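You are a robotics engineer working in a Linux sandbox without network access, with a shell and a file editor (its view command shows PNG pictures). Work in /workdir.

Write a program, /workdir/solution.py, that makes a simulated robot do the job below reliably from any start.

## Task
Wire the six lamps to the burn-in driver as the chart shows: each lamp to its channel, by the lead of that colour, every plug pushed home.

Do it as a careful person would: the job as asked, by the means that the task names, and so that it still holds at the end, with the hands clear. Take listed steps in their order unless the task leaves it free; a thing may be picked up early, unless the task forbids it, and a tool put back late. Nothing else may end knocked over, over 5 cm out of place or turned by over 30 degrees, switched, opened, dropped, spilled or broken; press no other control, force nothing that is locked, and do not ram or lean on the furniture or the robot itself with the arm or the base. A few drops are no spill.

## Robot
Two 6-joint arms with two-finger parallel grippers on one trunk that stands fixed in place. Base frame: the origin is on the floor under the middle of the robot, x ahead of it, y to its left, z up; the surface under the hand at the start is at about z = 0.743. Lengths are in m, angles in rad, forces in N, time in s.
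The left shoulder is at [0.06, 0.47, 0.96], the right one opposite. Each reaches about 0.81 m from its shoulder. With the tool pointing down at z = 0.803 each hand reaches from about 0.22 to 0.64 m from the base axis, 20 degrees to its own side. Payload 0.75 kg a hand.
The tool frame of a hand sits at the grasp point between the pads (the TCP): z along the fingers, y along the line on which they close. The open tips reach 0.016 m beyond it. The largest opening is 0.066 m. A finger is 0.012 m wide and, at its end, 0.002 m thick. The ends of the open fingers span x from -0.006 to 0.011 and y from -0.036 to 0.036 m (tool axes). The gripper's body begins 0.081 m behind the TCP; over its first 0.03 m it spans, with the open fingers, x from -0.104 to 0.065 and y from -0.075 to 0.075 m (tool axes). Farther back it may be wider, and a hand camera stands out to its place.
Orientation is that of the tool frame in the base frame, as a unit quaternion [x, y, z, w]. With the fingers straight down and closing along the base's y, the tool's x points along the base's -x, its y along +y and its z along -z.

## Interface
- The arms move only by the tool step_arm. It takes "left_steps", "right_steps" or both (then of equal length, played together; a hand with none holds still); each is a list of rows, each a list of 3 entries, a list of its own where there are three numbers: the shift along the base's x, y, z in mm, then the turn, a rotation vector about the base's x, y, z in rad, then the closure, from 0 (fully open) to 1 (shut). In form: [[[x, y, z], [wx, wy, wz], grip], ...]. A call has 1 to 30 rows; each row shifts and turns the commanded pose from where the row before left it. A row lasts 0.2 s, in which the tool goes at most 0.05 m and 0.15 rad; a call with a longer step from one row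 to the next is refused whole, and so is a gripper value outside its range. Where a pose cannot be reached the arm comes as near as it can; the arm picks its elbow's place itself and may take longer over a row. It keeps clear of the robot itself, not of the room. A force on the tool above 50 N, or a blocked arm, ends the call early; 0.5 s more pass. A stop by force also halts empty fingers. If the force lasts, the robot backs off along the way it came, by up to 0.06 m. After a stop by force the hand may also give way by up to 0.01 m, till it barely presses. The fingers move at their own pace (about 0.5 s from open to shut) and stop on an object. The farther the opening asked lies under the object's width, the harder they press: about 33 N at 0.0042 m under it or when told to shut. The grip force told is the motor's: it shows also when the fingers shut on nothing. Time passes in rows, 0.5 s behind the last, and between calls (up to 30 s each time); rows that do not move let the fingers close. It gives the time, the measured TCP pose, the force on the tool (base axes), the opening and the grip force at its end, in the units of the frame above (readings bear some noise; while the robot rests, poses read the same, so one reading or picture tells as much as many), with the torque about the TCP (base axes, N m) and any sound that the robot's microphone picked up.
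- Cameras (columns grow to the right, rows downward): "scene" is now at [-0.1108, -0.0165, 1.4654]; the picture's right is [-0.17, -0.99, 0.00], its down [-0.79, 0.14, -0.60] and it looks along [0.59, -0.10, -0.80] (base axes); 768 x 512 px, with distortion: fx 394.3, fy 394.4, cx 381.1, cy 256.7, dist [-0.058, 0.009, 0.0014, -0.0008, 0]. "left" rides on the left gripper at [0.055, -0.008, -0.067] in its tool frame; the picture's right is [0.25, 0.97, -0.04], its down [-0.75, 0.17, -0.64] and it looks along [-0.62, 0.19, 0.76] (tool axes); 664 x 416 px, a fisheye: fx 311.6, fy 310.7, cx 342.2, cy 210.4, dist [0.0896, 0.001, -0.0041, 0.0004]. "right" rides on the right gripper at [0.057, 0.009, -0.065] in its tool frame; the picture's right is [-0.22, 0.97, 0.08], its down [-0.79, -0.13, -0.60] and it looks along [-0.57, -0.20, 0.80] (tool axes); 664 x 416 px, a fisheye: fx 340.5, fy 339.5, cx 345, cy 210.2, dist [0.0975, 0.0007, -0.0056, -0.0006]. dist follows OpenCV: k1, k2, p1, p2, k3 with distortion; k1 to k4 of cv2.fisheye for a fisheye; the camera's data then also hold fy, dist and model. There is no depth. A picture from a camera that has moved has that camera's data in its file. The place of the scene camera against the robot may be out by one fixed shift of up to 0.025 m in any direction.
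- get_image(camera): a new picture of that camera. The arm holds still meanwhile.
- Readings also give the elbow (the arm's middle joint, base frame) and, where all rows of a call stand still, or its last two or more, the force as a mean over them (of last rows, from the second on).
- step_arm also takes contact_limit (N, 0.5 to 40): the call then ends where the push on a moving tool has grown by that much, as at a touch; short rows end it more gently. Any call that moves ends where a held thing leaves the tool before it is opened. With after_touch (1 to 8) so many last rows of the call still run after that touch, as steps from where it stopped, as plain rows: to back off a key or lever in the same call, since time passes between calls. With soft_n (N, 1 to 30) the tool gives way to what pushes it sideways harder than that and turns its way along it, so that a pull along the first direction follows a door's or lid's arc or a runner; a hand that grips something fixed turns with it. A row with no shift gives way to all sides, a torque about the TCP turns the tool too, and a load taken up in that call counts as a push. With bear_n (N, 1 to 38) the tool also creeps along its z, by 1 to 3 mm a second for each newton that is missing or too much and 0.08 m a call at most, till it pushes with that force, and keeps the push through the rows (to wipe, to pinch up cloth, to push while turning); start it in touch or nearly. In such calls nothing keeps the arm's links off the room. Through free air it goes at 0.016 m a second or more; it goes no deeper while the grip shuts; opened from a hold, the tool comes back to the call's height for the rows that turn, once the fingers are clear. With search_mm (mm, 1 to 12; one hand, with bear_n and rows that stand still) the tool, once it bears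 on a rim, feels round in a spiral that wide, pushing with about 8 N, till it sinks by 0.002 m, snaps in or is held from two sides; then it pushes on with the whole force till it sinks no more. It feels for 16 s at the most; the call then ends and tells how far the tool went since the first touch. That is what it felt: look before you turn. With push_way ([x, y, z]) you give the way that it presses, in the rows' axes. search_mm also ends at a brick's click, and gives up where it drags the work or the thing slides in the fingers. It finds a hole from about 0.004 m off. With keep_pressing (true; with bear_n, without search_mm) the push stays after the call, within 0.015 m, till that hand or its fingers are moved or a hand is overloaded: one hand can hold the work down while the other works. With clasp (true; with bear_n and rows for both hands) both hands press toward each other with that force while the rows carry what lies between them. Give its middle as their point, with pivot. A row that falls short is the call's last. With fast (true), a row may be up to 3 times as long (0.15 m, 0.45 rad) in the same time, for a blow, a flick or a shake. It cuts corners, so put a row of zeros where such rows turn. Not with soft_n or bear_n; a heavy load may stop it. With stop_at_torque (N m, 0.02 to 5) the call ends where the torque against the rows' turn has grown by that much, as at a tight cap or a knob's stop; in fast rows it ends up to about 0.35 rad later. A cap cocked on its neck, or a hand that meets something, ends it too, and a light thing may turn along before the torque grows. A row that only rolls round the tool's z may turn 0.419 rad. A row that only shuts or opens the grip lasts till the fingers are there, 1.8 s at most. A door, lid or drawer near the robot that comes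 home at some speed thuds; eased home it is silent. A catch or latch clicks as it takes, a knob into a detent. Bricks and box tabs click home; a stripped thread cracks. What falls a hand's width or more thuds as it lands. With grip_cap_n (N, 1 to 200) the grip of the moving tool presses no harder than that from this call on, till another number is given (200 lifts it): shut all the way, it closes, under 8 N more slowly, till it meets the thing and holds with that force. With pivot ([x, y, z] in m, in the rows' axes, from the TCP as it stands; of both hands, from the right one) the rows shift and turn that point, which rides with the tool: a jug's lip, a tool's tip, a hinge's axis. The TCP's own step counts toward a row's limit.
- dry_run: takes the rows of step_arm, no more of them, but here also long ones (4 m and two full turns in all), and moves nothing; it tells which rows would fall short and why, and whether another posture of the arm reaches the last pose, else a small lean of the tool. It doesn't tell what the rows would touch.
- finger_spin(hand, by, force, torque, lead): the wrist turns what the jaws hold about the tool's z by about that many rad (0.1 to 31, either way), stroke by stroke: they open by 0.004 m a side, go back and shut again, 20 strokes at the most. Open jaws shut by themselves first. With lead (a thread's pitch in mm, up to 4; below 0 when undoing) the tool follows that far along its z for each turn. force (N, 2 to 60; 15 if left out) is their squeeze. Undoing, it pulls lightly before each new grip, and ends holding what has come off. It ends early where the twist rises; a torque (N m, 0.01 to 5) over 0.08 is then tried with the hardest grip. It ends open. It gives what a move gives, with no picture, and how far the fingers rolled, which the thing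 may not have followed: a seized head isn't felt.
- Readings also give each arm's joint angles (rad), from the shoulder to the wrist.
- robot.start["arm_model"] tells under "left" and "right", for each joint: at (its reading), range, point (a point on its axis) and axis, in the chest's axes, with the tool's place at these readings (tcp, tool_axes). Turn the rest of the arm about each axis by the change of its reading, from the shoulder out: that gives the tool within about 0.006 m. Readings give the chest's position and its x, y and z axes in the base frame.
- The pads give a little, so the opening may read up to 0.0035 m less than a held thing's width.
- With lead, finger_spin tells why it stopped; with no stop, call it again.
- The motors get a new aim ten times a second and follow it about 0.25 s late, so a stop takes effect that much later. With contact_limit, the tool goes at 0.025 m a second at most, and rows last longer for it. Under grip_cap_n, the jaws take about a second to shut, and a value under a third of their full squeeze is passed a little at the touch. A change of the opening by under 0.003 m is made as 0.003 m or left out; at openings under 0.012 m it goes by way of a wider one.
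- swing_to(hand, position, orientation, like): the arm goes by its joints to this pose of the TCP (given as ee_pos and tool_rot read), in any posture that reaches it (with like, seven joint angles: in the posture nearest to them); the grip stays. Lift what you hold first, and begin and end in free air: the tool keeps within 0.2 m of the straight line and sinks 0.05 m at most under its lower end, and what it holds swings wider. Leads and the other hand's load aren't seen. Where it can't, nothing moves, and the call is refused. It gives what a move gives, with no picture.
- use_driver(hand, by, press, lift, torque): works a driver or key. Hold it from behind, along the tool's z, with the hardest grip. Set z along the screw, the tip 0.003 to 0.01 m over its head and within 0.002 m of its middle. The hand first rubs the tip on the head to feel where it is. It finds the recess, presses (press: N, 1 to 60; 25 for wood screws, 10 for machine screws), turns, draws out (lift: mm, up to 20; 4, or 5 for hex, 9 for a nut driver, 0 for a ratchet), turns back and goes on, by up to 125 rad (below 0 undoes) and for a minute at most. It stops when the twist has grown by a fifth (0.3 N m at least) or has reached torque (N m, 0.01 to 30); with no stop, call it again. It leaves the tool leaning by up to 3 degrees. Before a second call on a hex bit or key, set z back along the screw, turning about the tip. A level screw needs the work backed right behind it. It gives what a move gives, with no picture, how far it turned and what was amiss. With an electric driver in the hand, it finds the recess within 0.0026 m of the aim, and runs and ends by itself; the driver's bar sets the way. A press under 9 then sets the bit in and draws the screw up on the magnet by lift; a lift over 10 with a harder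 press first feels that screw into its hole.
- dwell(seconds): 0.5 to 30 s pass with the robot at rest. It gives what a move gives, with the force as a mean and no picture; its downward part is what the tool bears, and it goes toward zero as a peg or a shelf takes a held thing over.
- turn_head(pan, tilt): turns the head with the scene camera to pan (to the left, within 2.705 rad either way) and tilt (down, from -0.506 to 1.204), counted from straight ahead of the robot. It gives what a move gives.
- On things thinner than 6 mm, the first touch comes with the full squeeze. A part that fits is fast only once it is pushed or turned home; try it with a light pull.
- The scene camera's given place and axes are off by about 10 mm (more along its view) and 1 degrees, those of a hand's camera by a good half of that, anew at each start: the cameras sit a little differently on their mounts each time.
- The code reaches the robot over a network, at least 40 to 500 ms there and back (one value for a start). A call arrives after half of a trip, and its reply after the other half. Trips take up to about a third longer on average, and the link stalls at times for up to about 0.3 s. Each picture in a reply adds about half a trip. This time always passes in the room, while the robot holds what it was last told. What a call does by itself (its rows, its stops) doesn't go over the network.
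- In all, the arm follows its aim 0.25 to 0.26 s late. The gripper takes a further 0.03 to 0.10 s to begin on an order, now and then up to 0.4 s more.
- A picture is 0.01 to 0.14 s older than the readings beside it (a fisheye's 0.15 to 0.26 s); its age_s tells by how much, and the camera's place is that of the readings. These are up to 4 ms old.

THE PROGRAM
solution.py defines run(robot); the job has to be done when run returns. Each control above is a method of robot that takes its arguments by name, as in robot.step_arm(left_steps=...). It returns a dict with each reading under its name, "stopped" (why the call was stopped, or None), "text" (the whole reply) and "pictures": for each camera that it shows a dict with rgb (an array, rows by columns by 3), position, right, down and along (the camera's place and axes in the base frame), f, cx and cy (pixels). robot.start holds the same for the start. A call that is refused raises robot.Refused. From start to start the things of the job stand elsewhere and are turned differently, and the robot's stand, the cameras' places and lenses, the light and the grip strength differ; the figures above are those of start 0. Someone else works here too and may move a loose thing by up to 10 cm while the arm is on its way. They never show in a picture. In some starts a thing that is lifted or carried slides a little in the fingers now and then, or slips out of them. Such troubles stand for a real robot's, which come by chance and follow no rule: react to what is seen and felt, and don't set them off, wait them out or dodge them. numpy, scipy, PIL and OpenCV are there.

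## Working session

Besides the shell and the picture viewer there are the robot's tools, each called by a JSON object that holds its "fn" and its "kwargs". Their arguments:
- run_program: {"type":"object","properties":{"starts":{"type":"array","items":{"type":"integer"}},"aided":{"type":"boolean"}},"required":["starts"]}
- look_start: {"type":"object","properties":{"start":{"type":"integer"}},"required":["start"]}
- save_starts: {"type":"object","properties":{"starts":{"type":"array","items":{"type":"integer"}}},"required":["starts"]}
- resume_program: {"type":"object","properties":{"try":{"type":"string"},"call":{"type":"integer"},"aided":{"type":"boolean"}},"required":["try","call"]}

Start 0 reads:
clock: 0.0
left_ee_pos: [0.2674, 0.114, 1.0821]
left_tool_rot: [0.0, 1.0, 0.006, -0.003]
left_contact_force: [-0.5, -0.3, 0.4]
left_wrist_torque: [0.04, 0.0, 0.01]
left_opening: 0.0659
left_grasp_force: 0.1
left_joint angles: [1.044, 0.197, 0.0, 1.243, 0.0, 1.716, 1.042]
left_elbow: [0.119, 0.3691, 1.242]
right_ee_pos: [0.2638, -0.1212, 1.0755]
right_tool_rot: [0.0, 1.0, -0.005, -0.003]
right_contact_force: [-0.5, -0.7, -0.4]
right_wrist_torque: [-0.01, -0.02, 0.01]
right_opening: 0.0659
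right_grasp_force: 0.1
right_joint angles: [1.042, 0.166, 0.0, 1.309, 0.0, 1.681, 1.04]
right_elbow: [0.1151, -0.377, 1.246]
chest position: [0.0, 0.0002, 0.9599]
chest axes: [[1.0, 0.0, 0.0], [0.0, 1.0, 0.0], [0.0, 0.0, 1.0]]
head pan, tilt: [-0.169, 0.932]
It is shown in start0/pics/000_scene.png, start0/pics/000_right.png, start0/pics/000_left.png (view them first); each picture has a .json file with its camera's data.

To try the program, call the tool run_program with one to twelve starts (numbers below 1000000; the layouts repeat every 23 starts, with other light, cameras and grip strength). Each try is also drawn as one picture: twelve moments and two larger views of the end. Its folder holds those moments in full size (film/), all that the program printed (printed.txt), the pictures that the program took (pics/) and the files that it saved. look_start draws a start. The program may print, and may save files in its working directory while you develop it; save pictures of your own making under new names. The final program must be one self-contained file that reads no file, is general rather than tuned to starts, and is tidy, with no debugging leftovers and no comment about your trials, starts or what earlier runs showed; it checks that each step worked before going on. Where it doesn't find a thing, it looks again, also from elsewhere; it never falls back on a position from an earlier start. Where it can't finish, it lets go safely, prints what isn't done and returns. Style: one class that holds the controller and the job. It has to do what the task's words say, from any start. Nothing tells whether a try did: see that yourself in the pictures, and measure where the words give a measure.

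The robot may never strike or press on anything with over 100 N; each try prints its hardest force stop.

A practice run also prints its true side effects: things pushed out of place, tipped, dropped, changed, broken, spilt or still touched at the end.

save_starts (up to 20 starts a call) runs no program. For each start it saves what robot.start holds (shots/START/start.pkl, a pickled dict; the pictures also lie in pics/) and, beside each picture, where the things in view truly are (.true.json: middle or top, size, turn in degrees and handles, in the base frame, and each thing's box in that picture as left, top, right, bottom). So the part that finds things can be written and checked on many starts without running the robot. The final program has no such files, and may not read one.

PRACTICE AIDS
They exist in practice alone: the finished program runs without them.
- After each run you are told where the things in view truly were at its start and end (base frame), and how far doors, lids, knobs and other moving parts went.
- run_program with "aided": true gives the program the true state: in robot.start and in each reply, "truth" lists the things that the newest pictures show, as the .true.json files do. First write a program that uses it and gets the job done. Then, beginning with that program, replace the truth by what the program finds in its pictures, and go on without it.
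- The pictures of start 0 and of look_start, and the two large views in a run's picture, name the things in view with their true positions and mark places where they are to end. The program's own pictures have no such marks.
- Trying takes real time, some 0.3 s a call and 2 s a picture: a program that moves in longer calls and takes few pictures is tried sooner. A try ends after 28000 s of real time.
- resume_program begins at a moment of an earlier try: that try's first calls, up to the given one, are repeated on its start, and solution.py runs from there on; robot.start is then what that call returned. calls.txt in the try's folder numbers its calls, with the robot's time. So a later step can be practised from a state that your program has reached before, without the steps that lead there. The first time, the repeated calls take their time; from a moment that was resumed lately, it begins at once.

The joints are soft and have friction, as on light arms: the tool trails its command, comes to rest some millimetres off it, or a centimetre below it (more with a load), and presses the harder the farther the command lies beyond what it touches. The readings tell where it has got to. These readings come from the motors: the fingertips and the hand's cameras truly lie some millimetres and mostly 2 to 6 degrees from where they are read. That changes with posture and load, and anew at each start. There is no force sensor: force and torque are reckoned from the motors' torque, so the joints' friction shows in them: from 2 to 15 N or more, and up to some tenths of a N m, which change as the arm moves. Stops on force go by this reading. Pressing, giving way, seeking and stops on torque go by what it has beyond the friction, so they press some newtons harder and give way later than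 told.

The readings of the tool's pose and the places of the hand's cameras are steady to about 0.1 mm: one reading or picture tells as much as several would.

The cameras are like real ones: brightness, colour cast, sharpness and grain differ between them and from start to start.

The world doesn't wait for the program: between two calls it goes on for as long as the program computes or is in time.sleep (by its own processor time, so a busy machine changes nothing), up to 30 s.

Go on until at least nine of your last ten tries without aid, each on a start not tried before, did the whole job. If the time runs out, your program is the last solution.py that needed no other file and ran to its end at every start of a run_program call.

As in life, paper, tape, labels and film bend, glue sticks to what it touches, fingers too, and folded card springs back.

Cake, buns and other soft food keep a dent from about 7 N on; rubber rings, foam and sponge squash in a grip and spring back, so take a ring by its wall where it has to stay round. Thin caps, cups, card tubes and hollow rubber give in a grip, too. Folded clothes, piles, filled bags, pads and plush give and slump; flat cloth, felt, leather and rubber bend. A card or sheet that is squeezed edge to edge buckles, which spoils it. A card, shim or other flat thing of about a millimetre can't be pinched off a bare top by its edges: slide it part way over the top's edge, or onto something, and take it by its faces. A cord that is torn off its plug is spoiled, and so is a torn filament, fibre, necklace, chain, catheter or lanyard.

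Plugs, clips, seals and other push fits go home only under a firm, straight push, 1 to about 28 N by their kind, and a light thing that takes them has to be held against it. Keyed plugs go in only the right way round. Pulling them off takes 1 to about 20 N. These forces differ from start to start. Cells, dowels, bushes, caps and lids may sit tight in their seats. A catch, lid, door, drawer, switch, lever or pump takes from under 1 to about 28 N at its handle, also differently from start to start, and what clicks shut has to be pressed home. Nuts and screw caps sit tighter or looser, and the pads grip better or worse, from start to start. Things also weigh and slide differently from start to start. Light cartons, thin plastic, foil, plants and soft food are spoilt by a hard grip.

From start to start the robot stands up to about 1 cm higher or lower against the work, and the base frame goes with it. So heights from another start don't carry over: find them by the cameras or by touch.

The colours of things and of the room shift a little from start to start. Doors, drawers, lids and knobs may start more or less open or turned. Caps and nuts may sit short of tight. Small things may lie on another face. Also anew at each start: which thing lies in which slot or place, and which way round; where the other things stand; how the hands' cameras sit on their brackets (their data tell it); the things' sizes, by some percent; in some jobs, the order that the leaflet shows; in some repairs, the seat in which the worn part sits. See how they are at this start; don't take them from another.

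```bash
cd /workdir; ls -laR . | head -50; cat start0/pics/*.json; nproc; free -g; python3 -c "import cv2, scipy, numpy; print(cv2.__version__, scipy.__version__, numpy.__version__)"; pip list 2>/dev/null
```

```text
.:
total 16
drwxr-xr-x  4 agent agent 4096 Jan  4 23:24 .
drwxr-xr-x 22 root  root  4096 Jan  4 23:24 ..
drwxr-xr-x  2 agent agent 4096 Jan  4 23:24 pics
drwxr-xr-x  3 agent agent 4096 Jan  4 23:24 start0

./pics:
total 8
drwxr-xr-x 2 agent agent 4096 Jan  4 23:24 .
drwxr-xr-x 4 agent agent 4096 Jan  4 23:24 ..

./start0:
total 12
drwxr-xr-x 3 agent agent 4096 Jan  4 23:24 .
drwxr-xr-x 4 agent agent 4096 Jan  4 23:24 ..
drwxr-xr-x 2 agent agent 4096 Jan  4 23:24 pics

./start0/pics:
total 1304
drwxr-xr-x 2 agent agent   4096 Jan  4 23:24 .
drwxr-xr-x 3 agent agent   4096 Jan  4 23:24 ..
-rw-r--r-- 1 agent agent    272 Jan  1  1970 000_left.json
-rw-r--r-- 1 agent agent 436072 Jan  1  1970 000_left.png
-rw-r--r-- 1 agent agent    276 Jan  1  1970 000_right.json
-rw-r--r-- 1 agent agent 339377 Jan  1  1970 000_right.png
-rw-r--r-- 1 agent agent    278 Jan  1  1970 000_scene.json
-rw-r--r-- 1 agent agent 535909 Jan  1  1970 000_scene.png
{"position": [0.2135, 0.1056, 1.1505], "right": [-0.2498, 0.9669, 0.0518], "down": [0.7504, 0.1595, 0.6415], "along": [0.612, 0.1992, -0.7654], "f": 311.6, "cx": 342.2, "cy": 210.4, "fy": 310.7, "dist": [0.0896, 0.001, -0.0041, 0.0004], "model": "fisheye", "age_s": 0.232}{"position": [0.2081, -0.1125, 1.1407], "right": [0.224, 0.9702, -0.092], "down": [0.7954, -0.1275, 0.5926], "along": [0.5632, -0.2059, -0.8003], "f": 340.5, "cx": 345.0, "cy": 210.2, "fy": 339.5, "dist": [0.0975, 0.0007, -0.0056, -0.0006], "model": "fisheye", "age_s": 0.217}{"position": [-0.1108, -0.0165, 1.4654], "right": [-0.1685, -0.9857, 0.0], "down": [-0.7916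, 0.1353, -0.5958], "along": [0.5873, -0.1004, -0.8031], "f": 394.3, "cx": 381.1, "cy": 256.7, "fy": 394.4, "dist": [-0.058, 0.009, 0.0014, -0.0008, 0], "model": "radial", "age_s": 0.036}2
               total        used        free      shared  buff/cache   available
Mem:               3           0           3           0           0           3
Swap:              0           0           0
4.12.0 1.16.1 2.3.5
```

View /workdir/start0/pics/000_scene.png

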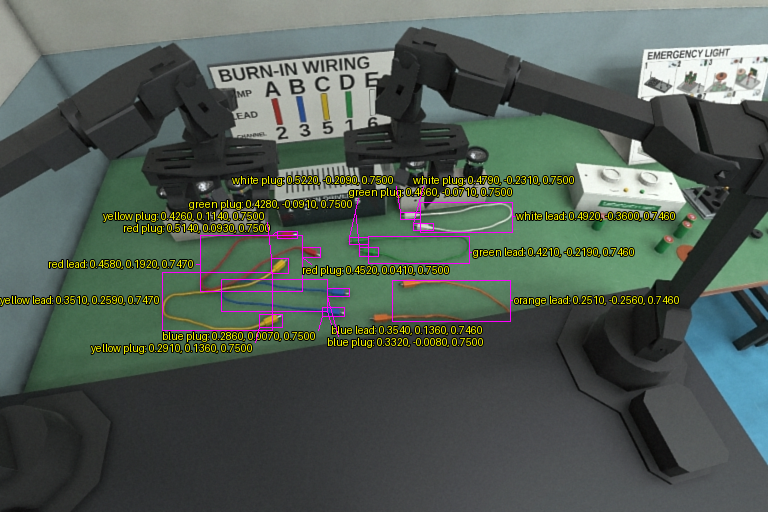

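View /workdir/start0/pics/000_right.png

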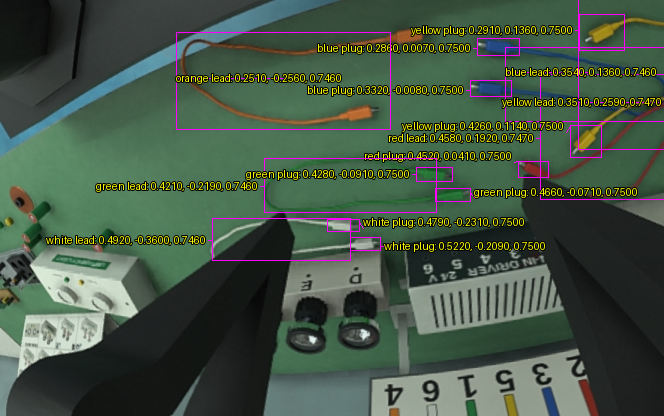

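View /workdir/start0/pics/000_left.png

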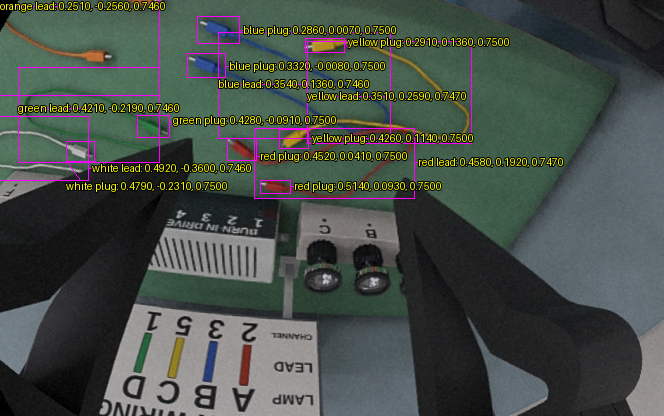

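{"fn": "save_starts", "kwargs": {"starts": [0,1,2,3,4,5,6,7,8,9,10,11]}}

```text
shots/0: start.pkl, pics/000_scene.true.json, pics/000_right.true.json, pics/000_left.true.json
shots/1: start.pkl, pics/000_scene.true.json, pics/000_right.true.json, pics/000_left.true.json
shots/2: start.pkl, pics/000_scene.true.json, pics/000_right.true.json, pics/000_left.true.json
shots/3: start.pkl, pics/000_scene.true.json, pics/000_right.true.json, pics/000_left.true.json
shots/4: start.pkl, pics/000_scene.true.json, pics/000_right.true.json, pics/000_left.true.json
shots/5: start.pkl, pics/000_scene.true.json, pics/000_right.true.json, pics/000_left.true.json
shots/6: start.pkl, pics/000_scene.true.json, pics/000_right.true.json, pics/000_left.true.json
shots/7: start.pkl, pics/000_scene.true.json, pics/000_right.true.json, pics/000_left.true.json
shots/8: start.pkl, pics/000_scene.true.json, pics/000_right.true.json, pics/000_left.true.json
shots/9: start.pkl, pics/000_scene.true.json, pics/000_right.true.json, pics/000_left.true.json
shots/10: start.pkl, pics/000_scene.true.json, pics/000_right.true.json, pics/000_left.true.json
shots/11: start.pkl, pics/000_scene.true.json, pics/000_right.true.json, pics/000_left.true.json
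```

```bash
cd /workdir; mkdir -p v; python3 -c "
import pickle,numpy as np,cv2
for j in range(2):
    ims=[pickle.load(open(f'shots/{i}/start.pkl','rb'))['pictures']['scene']['rgb'] for i in range(6*j,6*j+6)]
    M=np.vstack([np.hstack(ims[i:i+2]) for i in (0,2,4)])
    cv2.imwrite(f'v/m{j}.png',M[:,:,::-1])
"
```

```text
(no output)
```

View /workdir/v/m0.png

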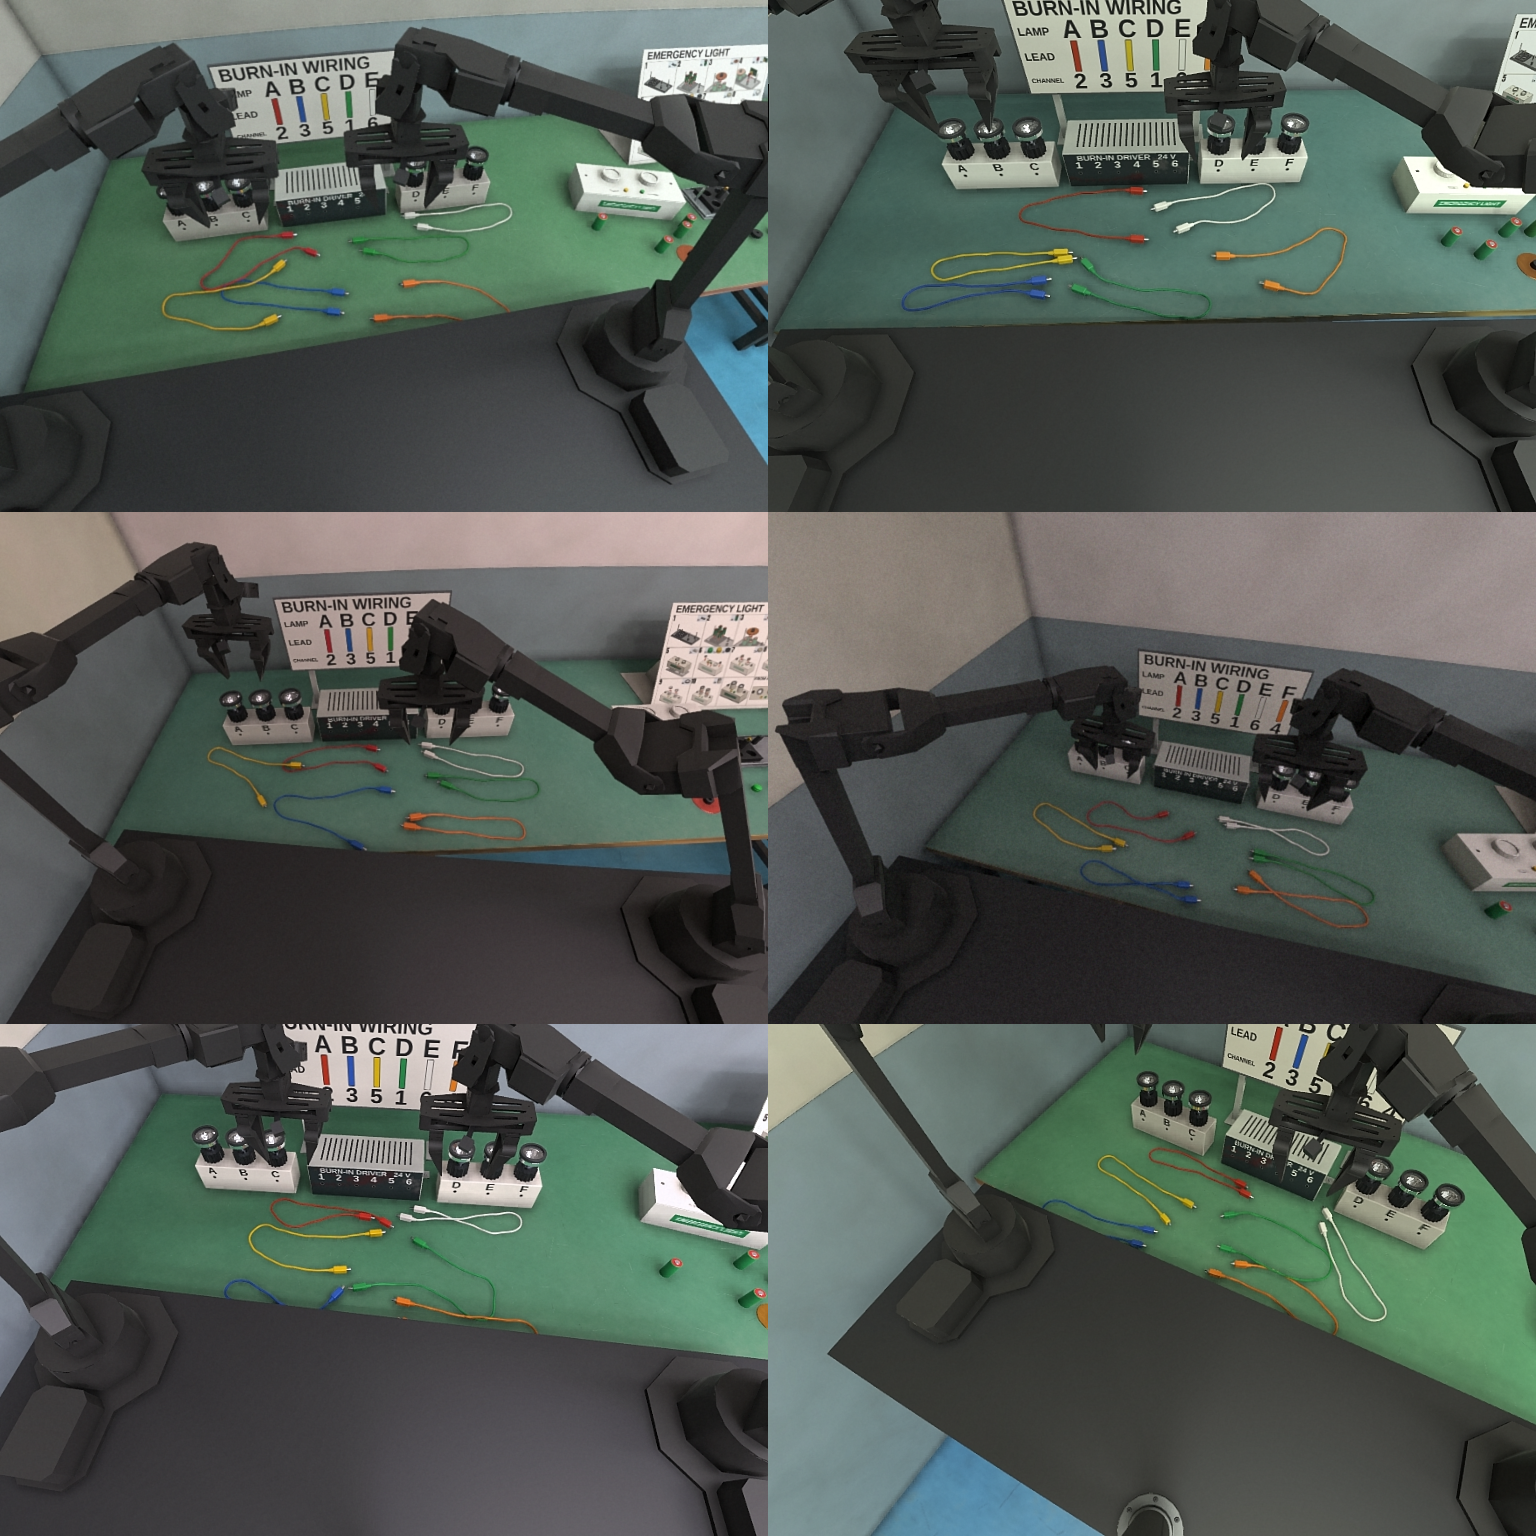

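{"fn": "save_starts", "kwargs": {"starts": [12,13,14,15,16,17,18,19,20,21,22,23,24,46]}}

```text
shots/12: start.pkl, pics/000_scene.true.json, pics/000_right.true.json, pics/000_left.true.json
shots/13: start.pkl, pics/000_scene.true.json, pics/000_right.true.json, pics/000_left.true.json
shots/14: start.pkl, pics/000_scene.true.json, pics/000_right.true.json, pics/000_left.true.json
shots/15: start.pkl, pics/000_scene.true.json, pics/000_right.true.json, pics/000_left.true.json
shots/16: start.pkl, pics/000_scene.true.json, pics/000_right.true.json, pics/000_left.true.json
shots/17: start.pkl, pics/000_scene.true.json, pics/000_right.true.json, pics/000_left.true.json
shots/18: start.pkl, pics/000_scene.true.json, pics/000_right.true.json, pics/000_left.true.json
shots/19: start.pkl, pics/000_scene.true.json, pics/000_right.true.json, pics/000_left.true.json
shots/20: start.pkl, pics/000_scene.true.json, pics/000_right.true.json, pics/000_left.true.json
shots/21: start.pkl, pics/000_scene.true.json, pics/000_right.true.json, pics/000_left.true.json
shots/22: start.pkl, pics/000_scene.true.json, pics/000_right.true.json, pics/000_left.true.json
shots/23: start.pkl, pics/000_scene.true.json, pics/000_right.true.json, pics/000_left.true.json
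shots/24: start.pkl, pics/000_scene.true.json, pics/000_right.true.json, pics/000_left.true.json
shots/46: start.pkl, pics/000_scene.true.json, pics/000_right.true.json, pics/000_left.true.json
```

View /workdir/v/m1.png

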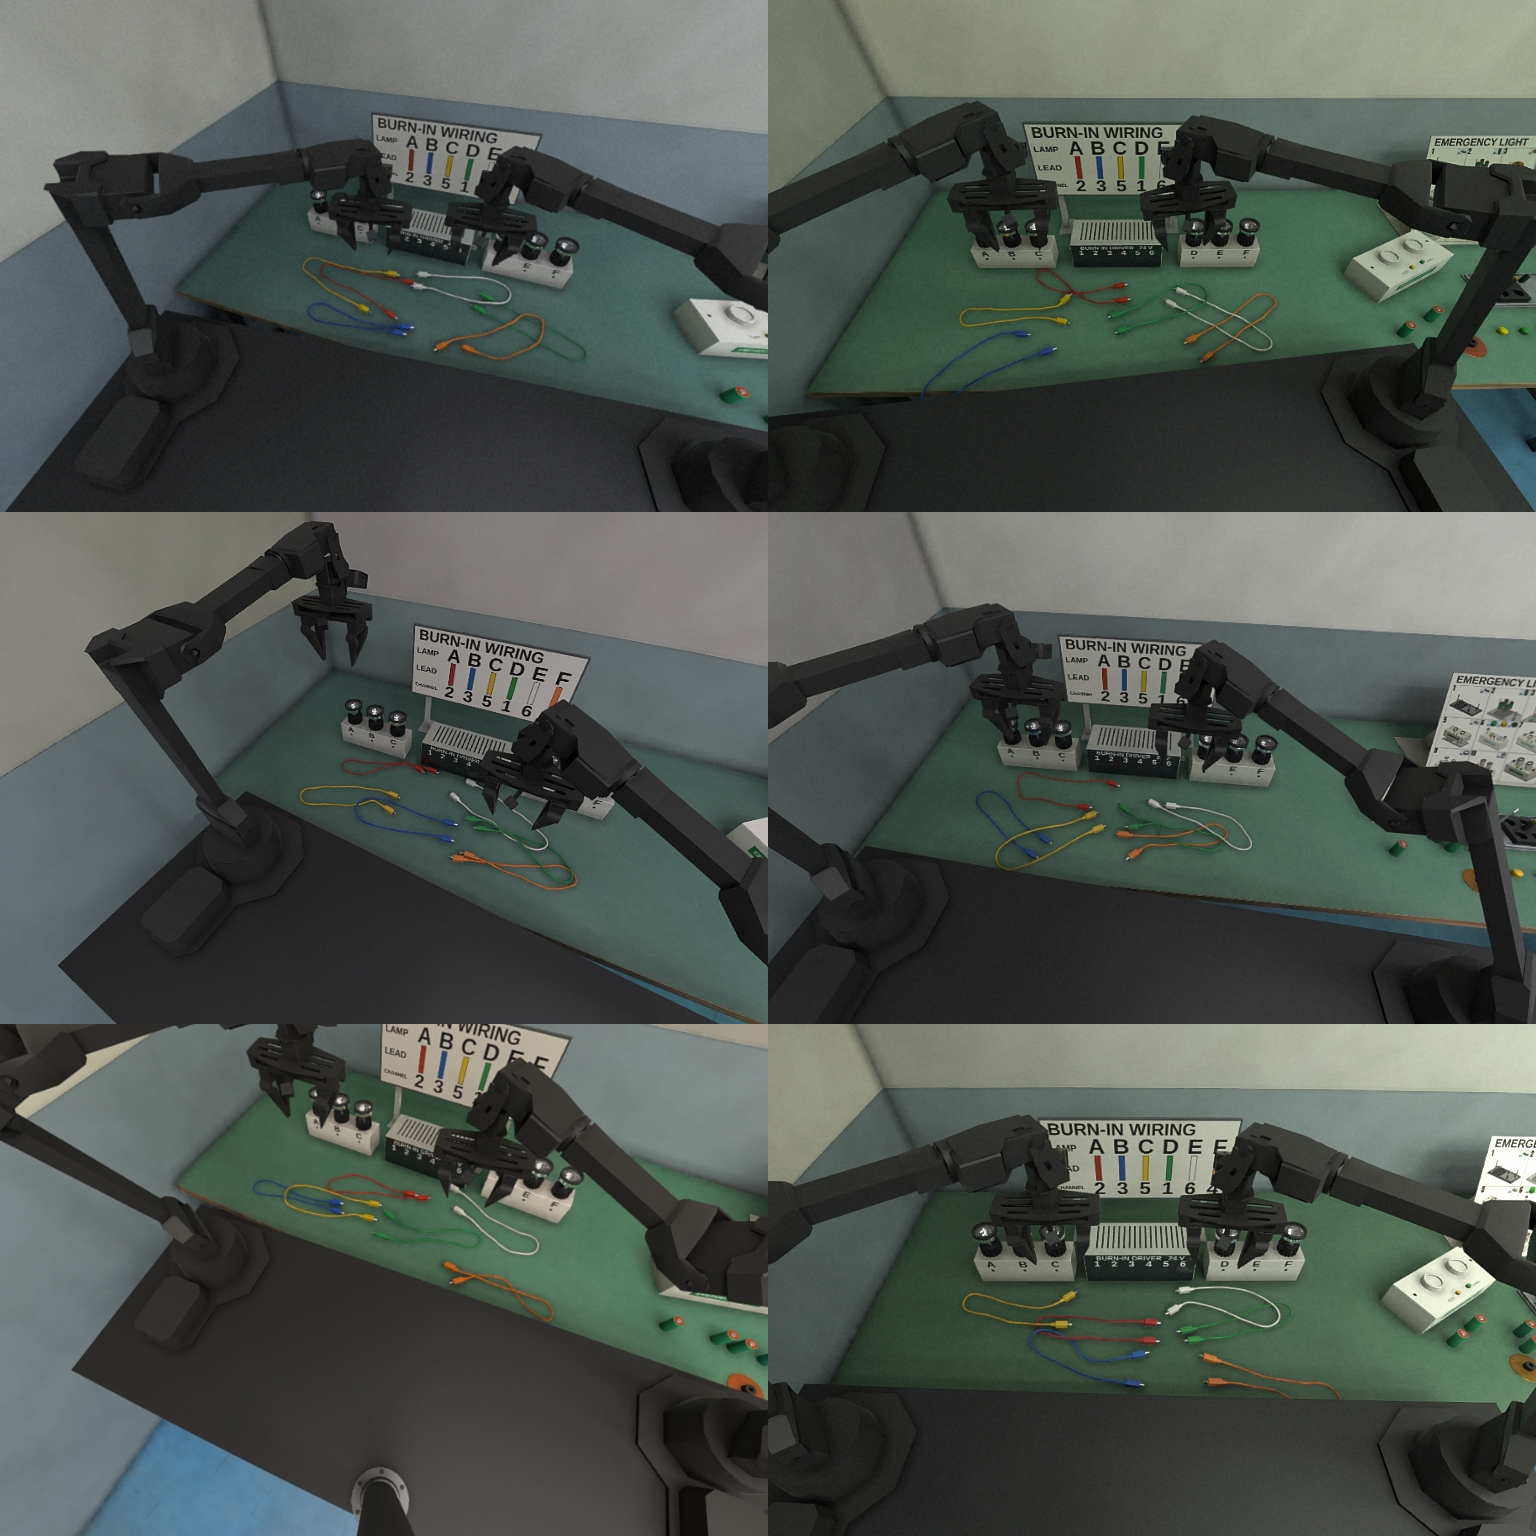

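```bash
cd /workdir; python3 -c "
import pickle,json,numpy as np,glob,collections
names=collections.Counter()
for i in list(range(25))+[46]:
    s=pickle.load(open(f'shots/{i}/start.pkl','rb'))
    th={}
    for f in glob.glob(f'shots/{i}/pics/*.true.json'):
        for t in json.load(open(f))['things']:
            th[(t['name'],tuple(t.get('centre',t.get('top',[]))))]=t
    for k in th: names[k[0]]+=1
    p=s['pictures']['scene']
    print(i,'cam',p['position'].round(2),round(p['f']),'head',s['head pan, tilt'],'L',np.round(s['left_ee_pos'],2),'R',np.round(s['right_ee_pos'],2),s['chest position'][2], [t['size'] for t in th.values() if 'plug' in t['name']][0],[t['foot_top_z'] for t in th.values() if 'plug' in t['name']][0])
    print('    ',' '.join(f\"{k[0][0]}({k[1][0]:.2f},{k[1][1]:.2f})\" for k in sorted(th) if 'plug' in k[0]))
    for k,t in th.items():
        if 'plug' not in k[0] and 'lead' not in k[0]: print('      ',t)
print(names)
"

```

```text
0 cam [-0.11 -0.02  1.47] 394 head [-0.169, 0.932] L [0.27 0.11 1.08] R [ 0.26 -0.12  1.08] 0.9599 [0.013, 0.013, 0.047] [0.743, 0.756]
     b(0.29,0.01) b(0.33,-0.01) g(0.43,-0.09) g(0.47,-0.07) r(0.45,0.04) r(0.51,0.09) w(0.48,-0.23) w(0.52,-0.21) y(0.29,0.14) y(0.43,0.11)
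1 cam [-0.11 -0.    1.46] 423 head [-0.026, 0.99] L [0.33 0.26 1.11] R [ 0.35 -0.07  1.04] 0.96 [0.013, 0.013, 0.049] [0.746, 0.759]
     b(0.28,0.24) b(0.31,0.24) g(0.29,0.16) g(0.35,0.15) r(0.41,0.06) r(0.54,0.06) w(0.43,-0.04) w(0.50,0.01) y(0.36,0.20) y(0.38,0.21)
2 cam [-0.11  0.01  1.47] 344 head [0.103, 0.895] L [0.41 0.34 1.07] R [ 0.29 -0.01  1.04] 0.9599 [0.013, 0.013, 0.049] [0.75, 0.763]
     b(0.23,0.12) b(0.38,0.07) g(0.41,-0.08) g(0.43,-0.05) r(0.45,0.09) r(0.52,0.12) w(0.50,-0.04) w(0.54,-0.03) y(0.32,0.37) y(0.44,0.31)
3 cam [-0.1   0.02  1.48] 326 head [0.213, 0.77] L [0.38 0.18 0.99] R [ 0.33 -0.14  1.04] 0.96 [0.013, 0.013, 0.046] [0.742, 0.754]
     b(0.25,-0.02) b(0.28,0.00) g(0.38,-0.17) g(0.40,-0.17) r(0.42,0.01) r(0.47,0.08) w(0.47,-0.10) w(0.48,-0.08) y(0.34,0.20) y(0.36,0.17)
4 cam [-0.12  0.01  1.46] 406 head [0.127, 1.0] L [0.36 0.22 1.01] R [ 0.35 -0.06  1.02] 0.9598 [0.013, 0.013, 0.046] [0.741, 0.754]
     b(0.20,0.12) b(0.26,0.14) g(0.28,0.10) g(0.40,-0.01) r(0.45,0.06) r(0.46,0.11) w(0.47,0.02) w(0.50,-0.01) y(0.31,0.14) y(0.42,0.08)
5 cam [-0.14  0.03  1.45] 362 head [0.454, 1.124] L [0.41 0.38 1.06] R [0.29 0.01 1.02] 0.96 [0.012, 0.012, 0.044] [0.743, 0.756]
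     b(0.23,0.27) b(0.28,0.27) g(0.31,0.10) g(0.40,0.12) r(0.47,0.12) r(0.50,0.14) w(0.46,-0.08) w(0.50,-0.07) y(0.32,0.25) y(0.39,0.22)
6 cam [-0.1   0.02  1.47] 315 head [0.22, 0.843] L [0.32 0.14 1.  ] R [ 0.34 -0.08  1.  ] 0.9601 [0.012, 0.012, 0.045] [0.749, 0.761]
     b(0.27,0.07) b(0.29,0.05) g(0.38,-0.13) g(0.43,-0.15) r(0.32,0.09) r(0.44,0.06) w(0.43,0.04) w(0.47,0.03) y(0.33,0.16) y(0.46,0.11)
7 cam [-0.1  -0.01  1.48] 356 head [-0.12, 0.829] L [0.33 0.13 1.05] R [ 0.32 -0.15  1.03] 0.9599 [0.012, 0.012, 0.044] [0.735, 0.747]
     b(0.30,0.15) b(0.35,0.21) g(0.34,-0.03) g(0.38,-0.01) r(0.42,-0.03) r(0.47,-0.03) w(0.40,-0.15) w(0.43,-0.19) y(0.38,0.12) y(0.44,0.11)
8 cam [-0.11  0.05  1.48] 332 head [0.483, 0.813] L [0.4  0.45 1.12] R [0.29 0.03 0.99] 0.96 [0.012, 0.012, 0.044] [0.741, 0.755]
     b(0.33,0.15) b(0.38,0.16) g(0.40,0.08) g(0.42,0.11) r(0.51,0.30) r(0.52,0.27) w(0.46,0.17) w(0.53,0.15) y(0.34,0.31) y(0.39,0.32)
9 cam [-0.1   0.02  1.48] 345 head [0.15, 0.826] L [0.33 0.26 1.06] R [ 0.35 -0.03  1.02] 0.96 [0.013, 0.013, 0.047] [0.732, 0.745]
     b(0.27,0.30) b(0.32,0.28) g(0.39,0.07) g(0.44,0.10) r(0.43,0.21) r(0.52,0.15) w(0.47,-0.02) w(0.47,0.03) y(0.37,0.16) y(0.41,0.18)
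10 cam [-0.13  0.03  1.45] 325 head [0.396, 1.1] L [0.29 0.34 1.06] R [0.29 0.03 0.99] 0.96 [0.012, 0.012, 0.045] [0.741, 0.753]
     b(0.34,0.33) b(0.36,0.34) g(0.31,0.20) g(0.37,0.20) r(0.46,0.13) r(0.46,0.17) w(0.46,0.03) w(0.53,0.06) y(0.35,0.24) y(0.39,0.25)
11 cam [-0.1   0.    1.47] 392 head [0.021, 0.857] L [0.32 0.15 1.03] R [ 0.33 -0.12  1.02] 0.96 [0.013, 0.013, 0.048] [0.733, 0.746]
     b(0.24,0.03) b(0.31,0.02) g(0.35,-0.10) g(0.37,-0.09) r(0.34,-0.00) r(0.39,-0.01) w(0.43,-0.06) w(0.49,-0.09) y(0.38,0.19) y(0.46,0.19)
12 cam [-0.1  -0.02  1.48] 344 head [-0.162, 0.791] L [0.3  0.19 1.12] R [ 0.29 -0.04  1.06] 0.9599 [0.013, 0.013, 0.047] [0.741, 0.754]
     b(0.30,0.04) b(0.36,0.06) g(0.44,0.08) g(0.48,0.06) r(0.37,0.15) r(0.47,0.21) w(0.44,0.00) w(0.47,-0.04) y(0.25,0.16) y(0.35,0.24)
13 cam [-0.11  0.02  1.47] 423 head [0.246, 0.873] L [0.31 0.35 1.09] R [0.29 0.02 1.  ] 0.9599 [0.012, 0.012, 0.044] [0.749, 0.761]
     b(0.25,0.34) b(0.30,0.33) g(0.44,-0.03) g(0.46,-0.02) r(0.44,0.33) r(0.50,0.24) w(0.42,0.05) w(0.47,0.05) y(0.35,0.21) y(0.40,0.21)
14 cam [-0.11 -0.01  1.46] 370 head [-0.072, 0.946] L [0.34 0.24 1.11] R [ 0.34 -0.09  1.01] 0.9601 [0.012, 0.012, 0.045] [0.736, 0.748]
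     b(0.31,0.12) b(0.33,0.06) g(0.44,0.11) g(0.48,0.08) r(0.42,0.25) r(0.52,0.29) w(0.45,-0.01) w(0.50,-0.03) y(0.23,0.22) y(0.40,0.14)
15 cam [-0.13  0.01  1.45] 295 head [0.176, 1.115] L [0.38 0.17 0.98] R [ 0.26 -0.13  1.08] 0.9599 [0.013, 0.013, 0.046] [0.734, 0.746]
     b(0.23,-0.01) b(0.33,0.02) g(0.40,-0.03) g(0.45,-0.01) r(0.46,0.14) r(0.46,0.07) w(0.37,-0.12) w(0.45,-0.13) y(0.36,0.11) y(0.42,0.02)
16 cam [-0.12 -0.01  1.46] 363 head [-0.138, 0.99] L [0.33 0.13 1.  ] R [ 0.31 -0.17  1.07] 0.9598 [0.012, 0.012, 0.045] [0.749, 0.762]
     b(0.24,0.08) b(0.27,0.11) g(0.35,-0.01) g(0.40,-0.07) r(0.51,0.16) r(0.53,0.14) w(0.47,-0.02) w(0.48,-0.10) y(0.40,0.08) y(0.43,-0.00)
17 cam [-0.12  0.02  1.46] 310 head [0.209, 0.979] L [0.33 0.25 1.07] R [ 0.29 -0.02  1.05] 0.96 [0.013, 0.013, 0.048] [0.749, 0.762]
     b(0.24,0.19) b(0.29,0.17) g(0.36,0.03) g(0.39,0.06) r(0.43,0.15) r(0.48,0.19) w(0.45,0.06) w(0.48,0.12) y(0.35,0.23) y(0.39,0.26)
18 cam [-0.13 -0.01  1.45] 310 head [-0.113, 1.114] L [0.34 0.1  1.03] R [ 0.32 -0.14  1.05] 0.9601 [0.012, 0.012, 0.045] [0.736, 0.748]
     b(0.24,0.10) b(0.29,0.11) g(0.40,-0.20) g(0.45,-0.17) r(0.47,0.03) r(0.50,0.06) w(0.45,-0.05) w(0.49,-0.04) y(0.33,-0.03) y(0.37,-0.01)
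19 cam [-0.1  -0.    1.47] 402 head [-0.047, 0.867] L [0.32 0.15 1.02] R [ 0.32 -0.15  1.04] 0.9598 [0.013, 0.013, 0.048] [0.735, 0.748]
     b(0.34,0.03) b(0.46,0.04) g(0.24,-0.17) g(0.39,-0.17) r(0.43,0.17) r(0.48,0.16) w(0.43,-0.08) w(0.48,-0.08) y(0.31,0.13) y(0.35,0.12)
20 cam [-0.1   0.01  1.47] 393 head [0.105, 0.855] L [0.3  0.19 1.1 ] R [ 0.34 -0.08  0.98] 0.9601 [0.012, 0.012, 0.044] [0.732, 0.744]
     b(0.34,0.09) b(0.40,0.13) g(0.38,-0.02) g(0.41,0.02) r(0.46,0.26) r(0.46,0.17) w(0.49,-0.02) w(0.54,-0.05) y(0.25,0.18) y(0.29,0.18)
21 cam [-0.13  0.03  1.46] 422 head [0.363, 1.044] L [0.33 0.3  1.07] R [ 0.35 -0.01  0.98] 0.9601 [0.012, 0.012, 0.045] [0.733, 0.745]
     b(0.32,0.19) b(0.36,0.11) g(0.50,0.19) g(0.51,0.11) r(0.38,0.12) r(0.43,0.14) w(0.52,-0.06) w(0.52,-0.02) y(0.41,0.28) y(0.46,0.30)
22 cam [-0.12  0.03  1.46] 382 head [0.279, 0.967] L [0.41 0.42 1.01] R [ 0.35 -0.01  0.98] 0.9602 [0.013, 0.013, 0.046] [0.736, 0.749]
     b(0.31,0.16) b(0.31,0.19) g(0.35,-0.01) g(0.35,0.04) r(0.44,0.24) r(0.44,0.28) w(0.42,0.13) w(0.44,0.14) y(0.33,0.32) y(0.39,0.36)
23 cam [-0.12  0.    1.46] 369 head [0.04, 1.023] L [0.37 0.19 0.99] R [ 0.34 -0.11  0.99] 0.96 [0.013, 0.013, 0.047] [0.743, 0.756]
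     b(0.29,0.01) b(0.33,-0.01) g(0.43,-0.09) g(0.47,-0.07) r(0.45,0.04) r(0.51,0.09) w(0.48,-0.23) w(0.52,-0.21) y(0.29,0.14) y(0.42,0.11)
24 cam [-0.1   0.01  1.48] 366 head [0.059, 0.773] L [0.3  0.19 1.11] R [ 0.28 -0.08  1.06] 0.96 [0.013, 0.013, 0.049] [0.746, 0.759]
     b(0.28,0.24) b(0.31,0.24) g(0.29,0.16) g(0.35,0.15) r(0.41,0.06) r(0.54,0.06) w(0.44,-0.04) w(0.50,0.01) y(0.36,0.20) y(0.37,0.21)
46 cam [-0.11 -0.02  1.46] 323 head [-0.251, 0.956] L [0.32 0.15 1.06] R [ 0.32 -0.15  1.04] 0.9599 [0.013, 0.013, 0.047] [0.743, 0.756]
     b(0.29,0.01) b(0.33,-0.01) g(0.43,-0.09) g(0.47,-0.07) r(0.45,0.04) r(0.51,0.10) w(0.48,-0.23) w(0.52,-0.21) y(0.29,0.14) y(0.43,0.12)
Counter({'red plug': 52, 'blue plug': 52, 'yellow plug': 52, 'green plug': 52, 'white plug': 52, 'red lead': 26, 'blue lead': 26, 'yellow lead': 26, 'green lead': 26, 'white lead': 26, 'orange lead': 26})
```

```bash
cd /workdir; python3 -c "
import pickle,numpy as np,cv2
from scipy.spatial.transform import Rotation as R
for i in list(range(12)):
    s=pickle.load(open(f'shots/{i}/start.pkl','rb'))
    for h in ('left','right'):
        p=s['pictures'][h]; Rt=R.from_quat(s[h+'_tool_rot']).as_matrix()
        print(i,h,(Rt.T@(p['position']-s[h+'_ee_pos'])).round(3),(Rt.T@p['right']).round(2),(Rt.T@p['along']).round(2),p['f'],p['rgb'].shape, s[h+'_tool_rot'])
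"

```

```text
0 left [ 0.054 -0.008 -0.068] [ 0.25  0.97 -0.04] [-0.62  0.19  0.76] 311.6 (416, 664, 3) [0.0, 1.0, 0.006, -0.003]
0 right [ 0.056  0.008 -0.065] [-0.22  0.97  0.08] [-0.57 -0.2   0.8 ] 340.5 (416, 664, 3) [0.0, 1.0, -0.005, -0.003]
1 left [ 0.052 -0.009 -0.067] [0.23 0.97 0.02] [-0.6   0.12  0.79] 347.5 (416, 664, 3) [0.0, 1.0, 0.004, -0.004]
1 right [ 0.052  0.009 -0.061] [-0.2   0.98  0.07] [-0.54 -0.17  0.83] 337.0 (416, 664, 3) [0.0, 1.0, -0.006, -0.003]
2 left [ 0.05  -0.015 -0.067] [ 0.34  0.94 -0.02] [-0.54  0.21  0.82] 332.8 (416, 664, 3) [0.0, 1.0, 0.002, -0.004]
2 right [ 0.044  0.012 -0.062] [-0.23  0.97 -0.03] [-0.65 -0.13  0.75] 306.5 (416, 664, 3) [-0.001, 1.0, -0.007, -0.004]
3 left [ 0.046 -0.006 -0.065] [0.18 0.98 0.02] [-0.54  0.08  0.84] 345.3 (416, 664, 3) [0.001, 1.0, 0.005, -0.005]
3 right [ 0.044  0.013 -0.061] [-0.36  0.93  0.  ] [-0.51 -0.2   0.83] 346.1 (416, 664, 3) [-0.001, 1.0, -0.004, -0.005]
4 left [ 0.052 -0.014 -0.065] [0.17 0.98 0.01] [-0.53  0.09  0.85] 340.8 (416, 664, 3) [0.001, 1.0, 0.004, -0.006]
4 right [ 0.05   0.007 -0.067] [-0.23  0.97  0.04] [-0.59 -0.17  0.79] 317.8 (416, 664, 3) [0.0, 1.0, -0.007, -0.004]
5 left [ 0.051 -0.018 -0.064] [ 0.23  0.97 -0.07] [-0.61  0.2   0.76] 314.0 (416, 664, 3) [0.0, 1.0, 0.002, -0.005]
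5 right [ 0.048  0.013 -0.066] [-0.25  0.97  0.08] [-0.55 -0.2   0.81] 331.3 (416, 664, 3) [-0.001, 1.0, -0.006, -0.003]
6 left [ 0.052 -0.01  -0.069] [ 0.22  0.97 -0.01] [-0.52  0.13  0.85] 329.2 (416, 664, 3) [0.001, 1.0, 0.006, -0.004]
6 right [ 0.048  0.015 -0.065] [-0.25  0.97  0.03] [-0.51 -0.15  0.84] 341.2 (416, 664, 3) [-0.001, 1.0, -0.007, -0.004]
7 left [ 0.055 -0.017 -0.068] [0.29 0.95 0.06] [-0.52  0.11  0.84] 343.7 (416, 664, 3) [0.001, 1.0, 0.005, -0.004]
7 right [ 0.048  0.018 -0.063] [-0.26  0.96 -0.07] [-0.61 -0.11  0.78] 322.3 (416, 664, 3) [-0.001, 1.0, -0.004, -0.005]
8 left [ 0.05  -0.013 -0.066] [ 0.22  0.97 -0.03] [-0.53  0.15  0.83] 317.0 (416, 664, 3) [0.001, 1.0, 0.0, -0.005]
8 right [ 0.045  0.019 -0.067] [-0.18  0.98 -0.02] [-0.61 -0.09  0.79] 327.0 (416, 664, 3) [0.0, 1.0, -0.008, -0.003]
9 left [ 0.048 -0.019 -0.069] [ 0.26  0.96 -0.03] [-0.55  0.17  0.82] 332.2 (416, 664, 3) [0.001, 1.0, 0.004, -0.004]
9 right [ 0.052  0.018 -0.065] [-0.3   0.95 -0.09] [-0.61 -0.12  0.78] 344.3 (416, 664, 3) [-0.001, 1.0, -0.006, -0.004]
10 left [ 0.051 -0.014 -0.068] [ 0.21  0.98 -0.06] [-0.54  0.16  0.83] 327.1 (416, 664, 3) [0.0, 1.0, 0.002, -0.003]
10 right [ 0.056  0.016 -0.067] [-0.31  0.95 -0.04] [-0.51 -0.13  0.85] 315.0 (416, 664, 3) [-0.001, 1.0, -0.008, -0.003]
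11 left [ 0.055 -0.008 -0.065] [ 0.16  0.99 -0.04] [-0.6   0.13  0.79] 327.4 (416, 664, 3) [0.0, 1.0, 0.005, -0.003]
11 right [ 0.047  0.017 -0.064] [-0.23  0.97 -0.04] [-0.65 -0.12  0.75] 349.9 (416, 664, 3) [-0.001, 1.0, -0.006, -0.004]
```

```bash
cd /workdir; cat > solution.py <<'EOF'
import numpy as np, pickle, os, sys, time
from scipy.spatial.transform import Rotation as Rot

def tool(yaw, tilt, roll=0.0):
    R0=np.array([[-1,0,0],[0,1,0],[0,0,-1.]])
    return Rot.from_euler('z',yaw).as_matrix()@Rot.from_euler('x',roll).as_matrix()@Rot.from_euler('y',-tilt).as_matrix()@R0

class J:
    def __init__(s,robot):
        s.r=robot; s.s=robot.start; s.log=[]
    def pose(s,h):
        return np.array(s.s[h+'_ee_pos']),Rot.from_quat(s.s[h+'_tool_rot']).as_matrix()
    def go(s,h,p,R,g=0,**k):
        p0,R0=s.pose(h); d=np.array(p)-p0; w=Rot.from_matrix(R@R0.T).as_rotvec()
        n=int(max(1,np.ceil(np.linalg.norm(d)/0.03),np.ceil(np.linalg.norm(w)/0.12)))
        rows=[[(d/n*1000).tolist(),(w/n).tolist(),g]]*n
        t=time.time()
        s.s=s.r.step_arm(**{h+'_steps':rows},**k)
        p1,R1=s.pose(h)
        print('go',h,np.round(p,3),'err',((p1-p)*1000).round(1),np.degrees(Rot.from_matrix(R1@R.T).as_rotvec()).round(1),s.s['stopped'],list(s.s['pictures']),s.s['clock'],time.time()-t)
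    def pic(s,c):
        t=time.time()
        r=s.r.get_image(camera=c); s.log.append((c,r,s.s)); print(r['text'], list(r), time.time()-t)
        for t in r.get('truth',[]):
            if isinstance(t,dict) and 'plug' not in t['name'] and 'lead' not in t['name']: print(t)

def run(robot):
    print(os.getcwd())
    j=J(robot)
    j.go('left',[0.3,0.35,1.0],tool(0,0)); print(j.s['text'])
    j.go('right',[0.3,-0.38,1.0],tool(0,0))
    j.pic('scene')
    j.go('left',[0.42,0.2,0.88],tool(0,0.4)); j.pic('left')
    j.go('left',[0.48,0.2,0.82],tool(0,0.4)); j.pic('left')
    j.go('left',[0.48,0.2,0.82],tool(0,0.4));
    j.go('left',[0.48,0.2,0.82],tool(0,0.4));
    j.go('left',[0.48,0.05,0.82],tool(0,0.4)); j.pic('left')
    j.go('left',[0.50,0.05,0.79],tool(0,0.4)); j.pic('left')
    j.go('right',[0.42,-0.15,0.85],tool(1.3,0.6)); j.pic('right')
    j.pic('scene')
    j.go('right',[0.3,-0.38,1.0],tool(0,0))
    j.go('left',[0.42,0.1,0.88],tool(0,0.4))
    j.go('left',[0.332,-0.008,0.82],tool(-1.85,0.4)); j.pic('left')
    j.go('left',[0.332,-0.008,0.78],tool(-1.85,0.4)); j.pic('left')
    pickle.dump(j.log,open('log.pkl','wb'))
EOF
```

```text
(no output)
```

{"fn": "run_program", "kwargs": {"starts": [0], "aided": true}}

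```text
start 0: the program ran to its end; ended at 26 s after 22 calls; force stops 0; side effects: none; picture: runs/003_start0/film.png
truly, at the start (base frame, m): red lead middle [0.458, 0.192, 0.747]; red plug middle [0.452, 0.041, 0.75], turned 112.0 degrees; red plug middle [0.514, 0.093, 0.75], turned -128.0 degrees; blue lead middle [0.354, 0.136, 0.746]; blue plug middle [0.286, 0.007, 0.75], turned 61.0 degrees; blue plug middle [0.332, -0.008, 0.75], turned 74.0 degrees; yellow lead middle [0.351, 0.259, 0.747]; yellow plug middle [0.291, 0.136, 0.75], turned -109.0 degrees; yellow plug middle [0.426, 0.114, 0.75], turned -48.0 degrees; green lead middle [0.421, -0.219, 0.746]; green plug middle [0.428, -0.091, 0.75], turned -135.0 degrees; green plug middle [0.466, -0.071, 0.75], turned 82.0 degrees; white lead middle [0.492, -0.36, 0.746]; white plug middle [0.479, -0.231, 0.75], turned -33.0 degrees; white plug middle [0.522, -0.209, 0.75], turned 120.0 degrees; orange lead middle [0.251, -0.256, 0.746]
truly, at the end (base frame, m): red lead middle [0.458, 0.192, 0.747]; red plug middle [0.452, 0.041, 0.75], turned 112.0 degrees; red plug middle [0.514, 0.093, 0.75], turned -128.0 degrees; blue lead middle [0.354, 0.136, 0.746]; blue plug middle [0.286, 0.007, 0.75], turned 61.0 degrees; blue plug middle [0.332, -0.008, 0.75], turned 74.0 degrees; yellow lead middle [0.351, 0.259, 0.747]; yellow plug middle [0.291, 0.136, 0.75], turned -109.0 degrees; yellow plug middle [0.426, 0.114, 0.75], turned -48.0 degrees; green lead middle [0.421, -0.219, 0.746]; green plug middle [0.428, -0.091, 0.75], turned -135.0 degrees; green plug middle [0.466, -0.071, 0.75], turned 82.0 degrees; white lead middle [0.492, -0.36, 0.746]; white plug middle [0.479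, -0.231, 0.75], turned -33.0 degrees; white plug middle [0.522, -0.209, 0.75], turned 120.0 degrees; orange lead middle [0.251, -0.256, 0.746]
t_torque: [0.24, 0.28, 0.0]
left_opening: 0.0659
left_grasp_force: 0.0
left_joint angles: [0.464, -0.269, 0.0, 2.051, 0.009, 1.372, 0.461]
left_elbow: [0.0398, 0.48, 1.265]
right_ee_pos: [0.2639, -0.1212, 1.0755]
right_tool_rot: [0.0, 1.0, -0.006, -0.003]
right_contact_force: [-1.0, -2.2, -1.5]
right_wrist_torque: [-0.02, 0.09, 0.05]
right_opening: 0.0659
right_grasp_force: 0.1
right_joint angles: [1.042, 0.166, 0.0, 1.309, 0.0, 1.681, 1.04]
right_elbow: [0.1151, -0.377, 1.246]
left joints allow a turn about the tool's z of: [3.491, -2.618]
chest position: [0.0, 0.0002, 0.9599]
chest axes: [[1.0, 0.0, 0.0], [0.0, 1.0, 0.0], [0.0, 0.0, 1.0]]
head pan, tilt: [-0.169, 0.932]
go right [ 0.3  -0.38  1.  ] err [-0.5  1.2  2.6] [0.1 1.  0. ] None [] 5.0 1.499668836593628
taken ['stopped', 'text', 'taken', 'truth', 'pictures'] 0.7697105407714844
go left [0.42 0.2  0.88] err [-4.5  8.3  0.3] [-0.2 -0.2 -0.4] None [] 7.3 1.234633207321167
taken ['stopped', 'text', 'taken', 'truth', 'pictures'] 0.7766368389129639
go left [0.48 0.2  0.82] err [-2.4 -3.1 -0.7] [ 0.3 -0.3  0.2] None [] 8.6 0.7585172653198242
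taken ['stopped', 'text', 'taken', 'truth', 'pictures'] 0.6925804615020752
go left [0.48 0.2  0.82] err [ 1.1 -0.4 -1.6] [ 0.  -0.  -0.2] None [] 9.6 0.47872257232666016
go left [0.48 0.2  0.82] err [ 1.  -0.6 -1.7] [-0.1 -0.  -0.2] None [] 10.4 0.45258307456970215
go left [0.48 0.05 0.82] err [1.4 2.4 1.7] [-0.  -0.4  0.2] None [] 12.1 1.1967554092407227
taken ['stopped', 'text', 'taken', 'truth', 'pictures'] 0.7041218280792236
go left [0.5  0.05 0.79] err [-2.1 -1.5 -0.8] [0.1 0.2 0. ] None [] 13.4 0.706620454788208
taken ['stopped', 'text', 'taken', 'truth', 'pictures'] 0.687767505645752
go right [ 0.42 -0.15  0.85] err [-4.7 -5.4 -0.1] [0.9 1.1 0.5] None [] 16.5 1.8959674835205078
taken ['stopped', 'text', 'taken', 'truth', 'pictures'] 1.2096004486083984
taken ['stopped', 'text', 'taken', 'truth', 'pictures'] 0.6368238925933838
go right [ 0.3  -0.38  1.  ] err [ 1.8  6.5 -5. ] [-0.8  0.7  1.1] None [] 19.8 1.723628282546997
go left [0.42 0.1  0.88] err [  3.2  -1.9 -13.7] [0.9 0.8 0.2] None [] 21.3 0.9212813377380371
go left [ 0.332 -0.008  0.82 ] err [ 0.9  5.1 15.1] [-0.1  2.2  0.3] None [] 25.1 2.000764846801758
taken ['stopped', 'text', 'taken', 'truth', 'pictures'] 1.0597600936889648
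go left [ 0.332 -0.008  0.78 ] err [ 1.1 -3.5  5.3] [-0.5  0.3 -0.5] None [] 26.3 0.6495797634124756
taken ['stopped', 'text', 'taken', 'truth', 'pictures'] 0.6775245666503906
```

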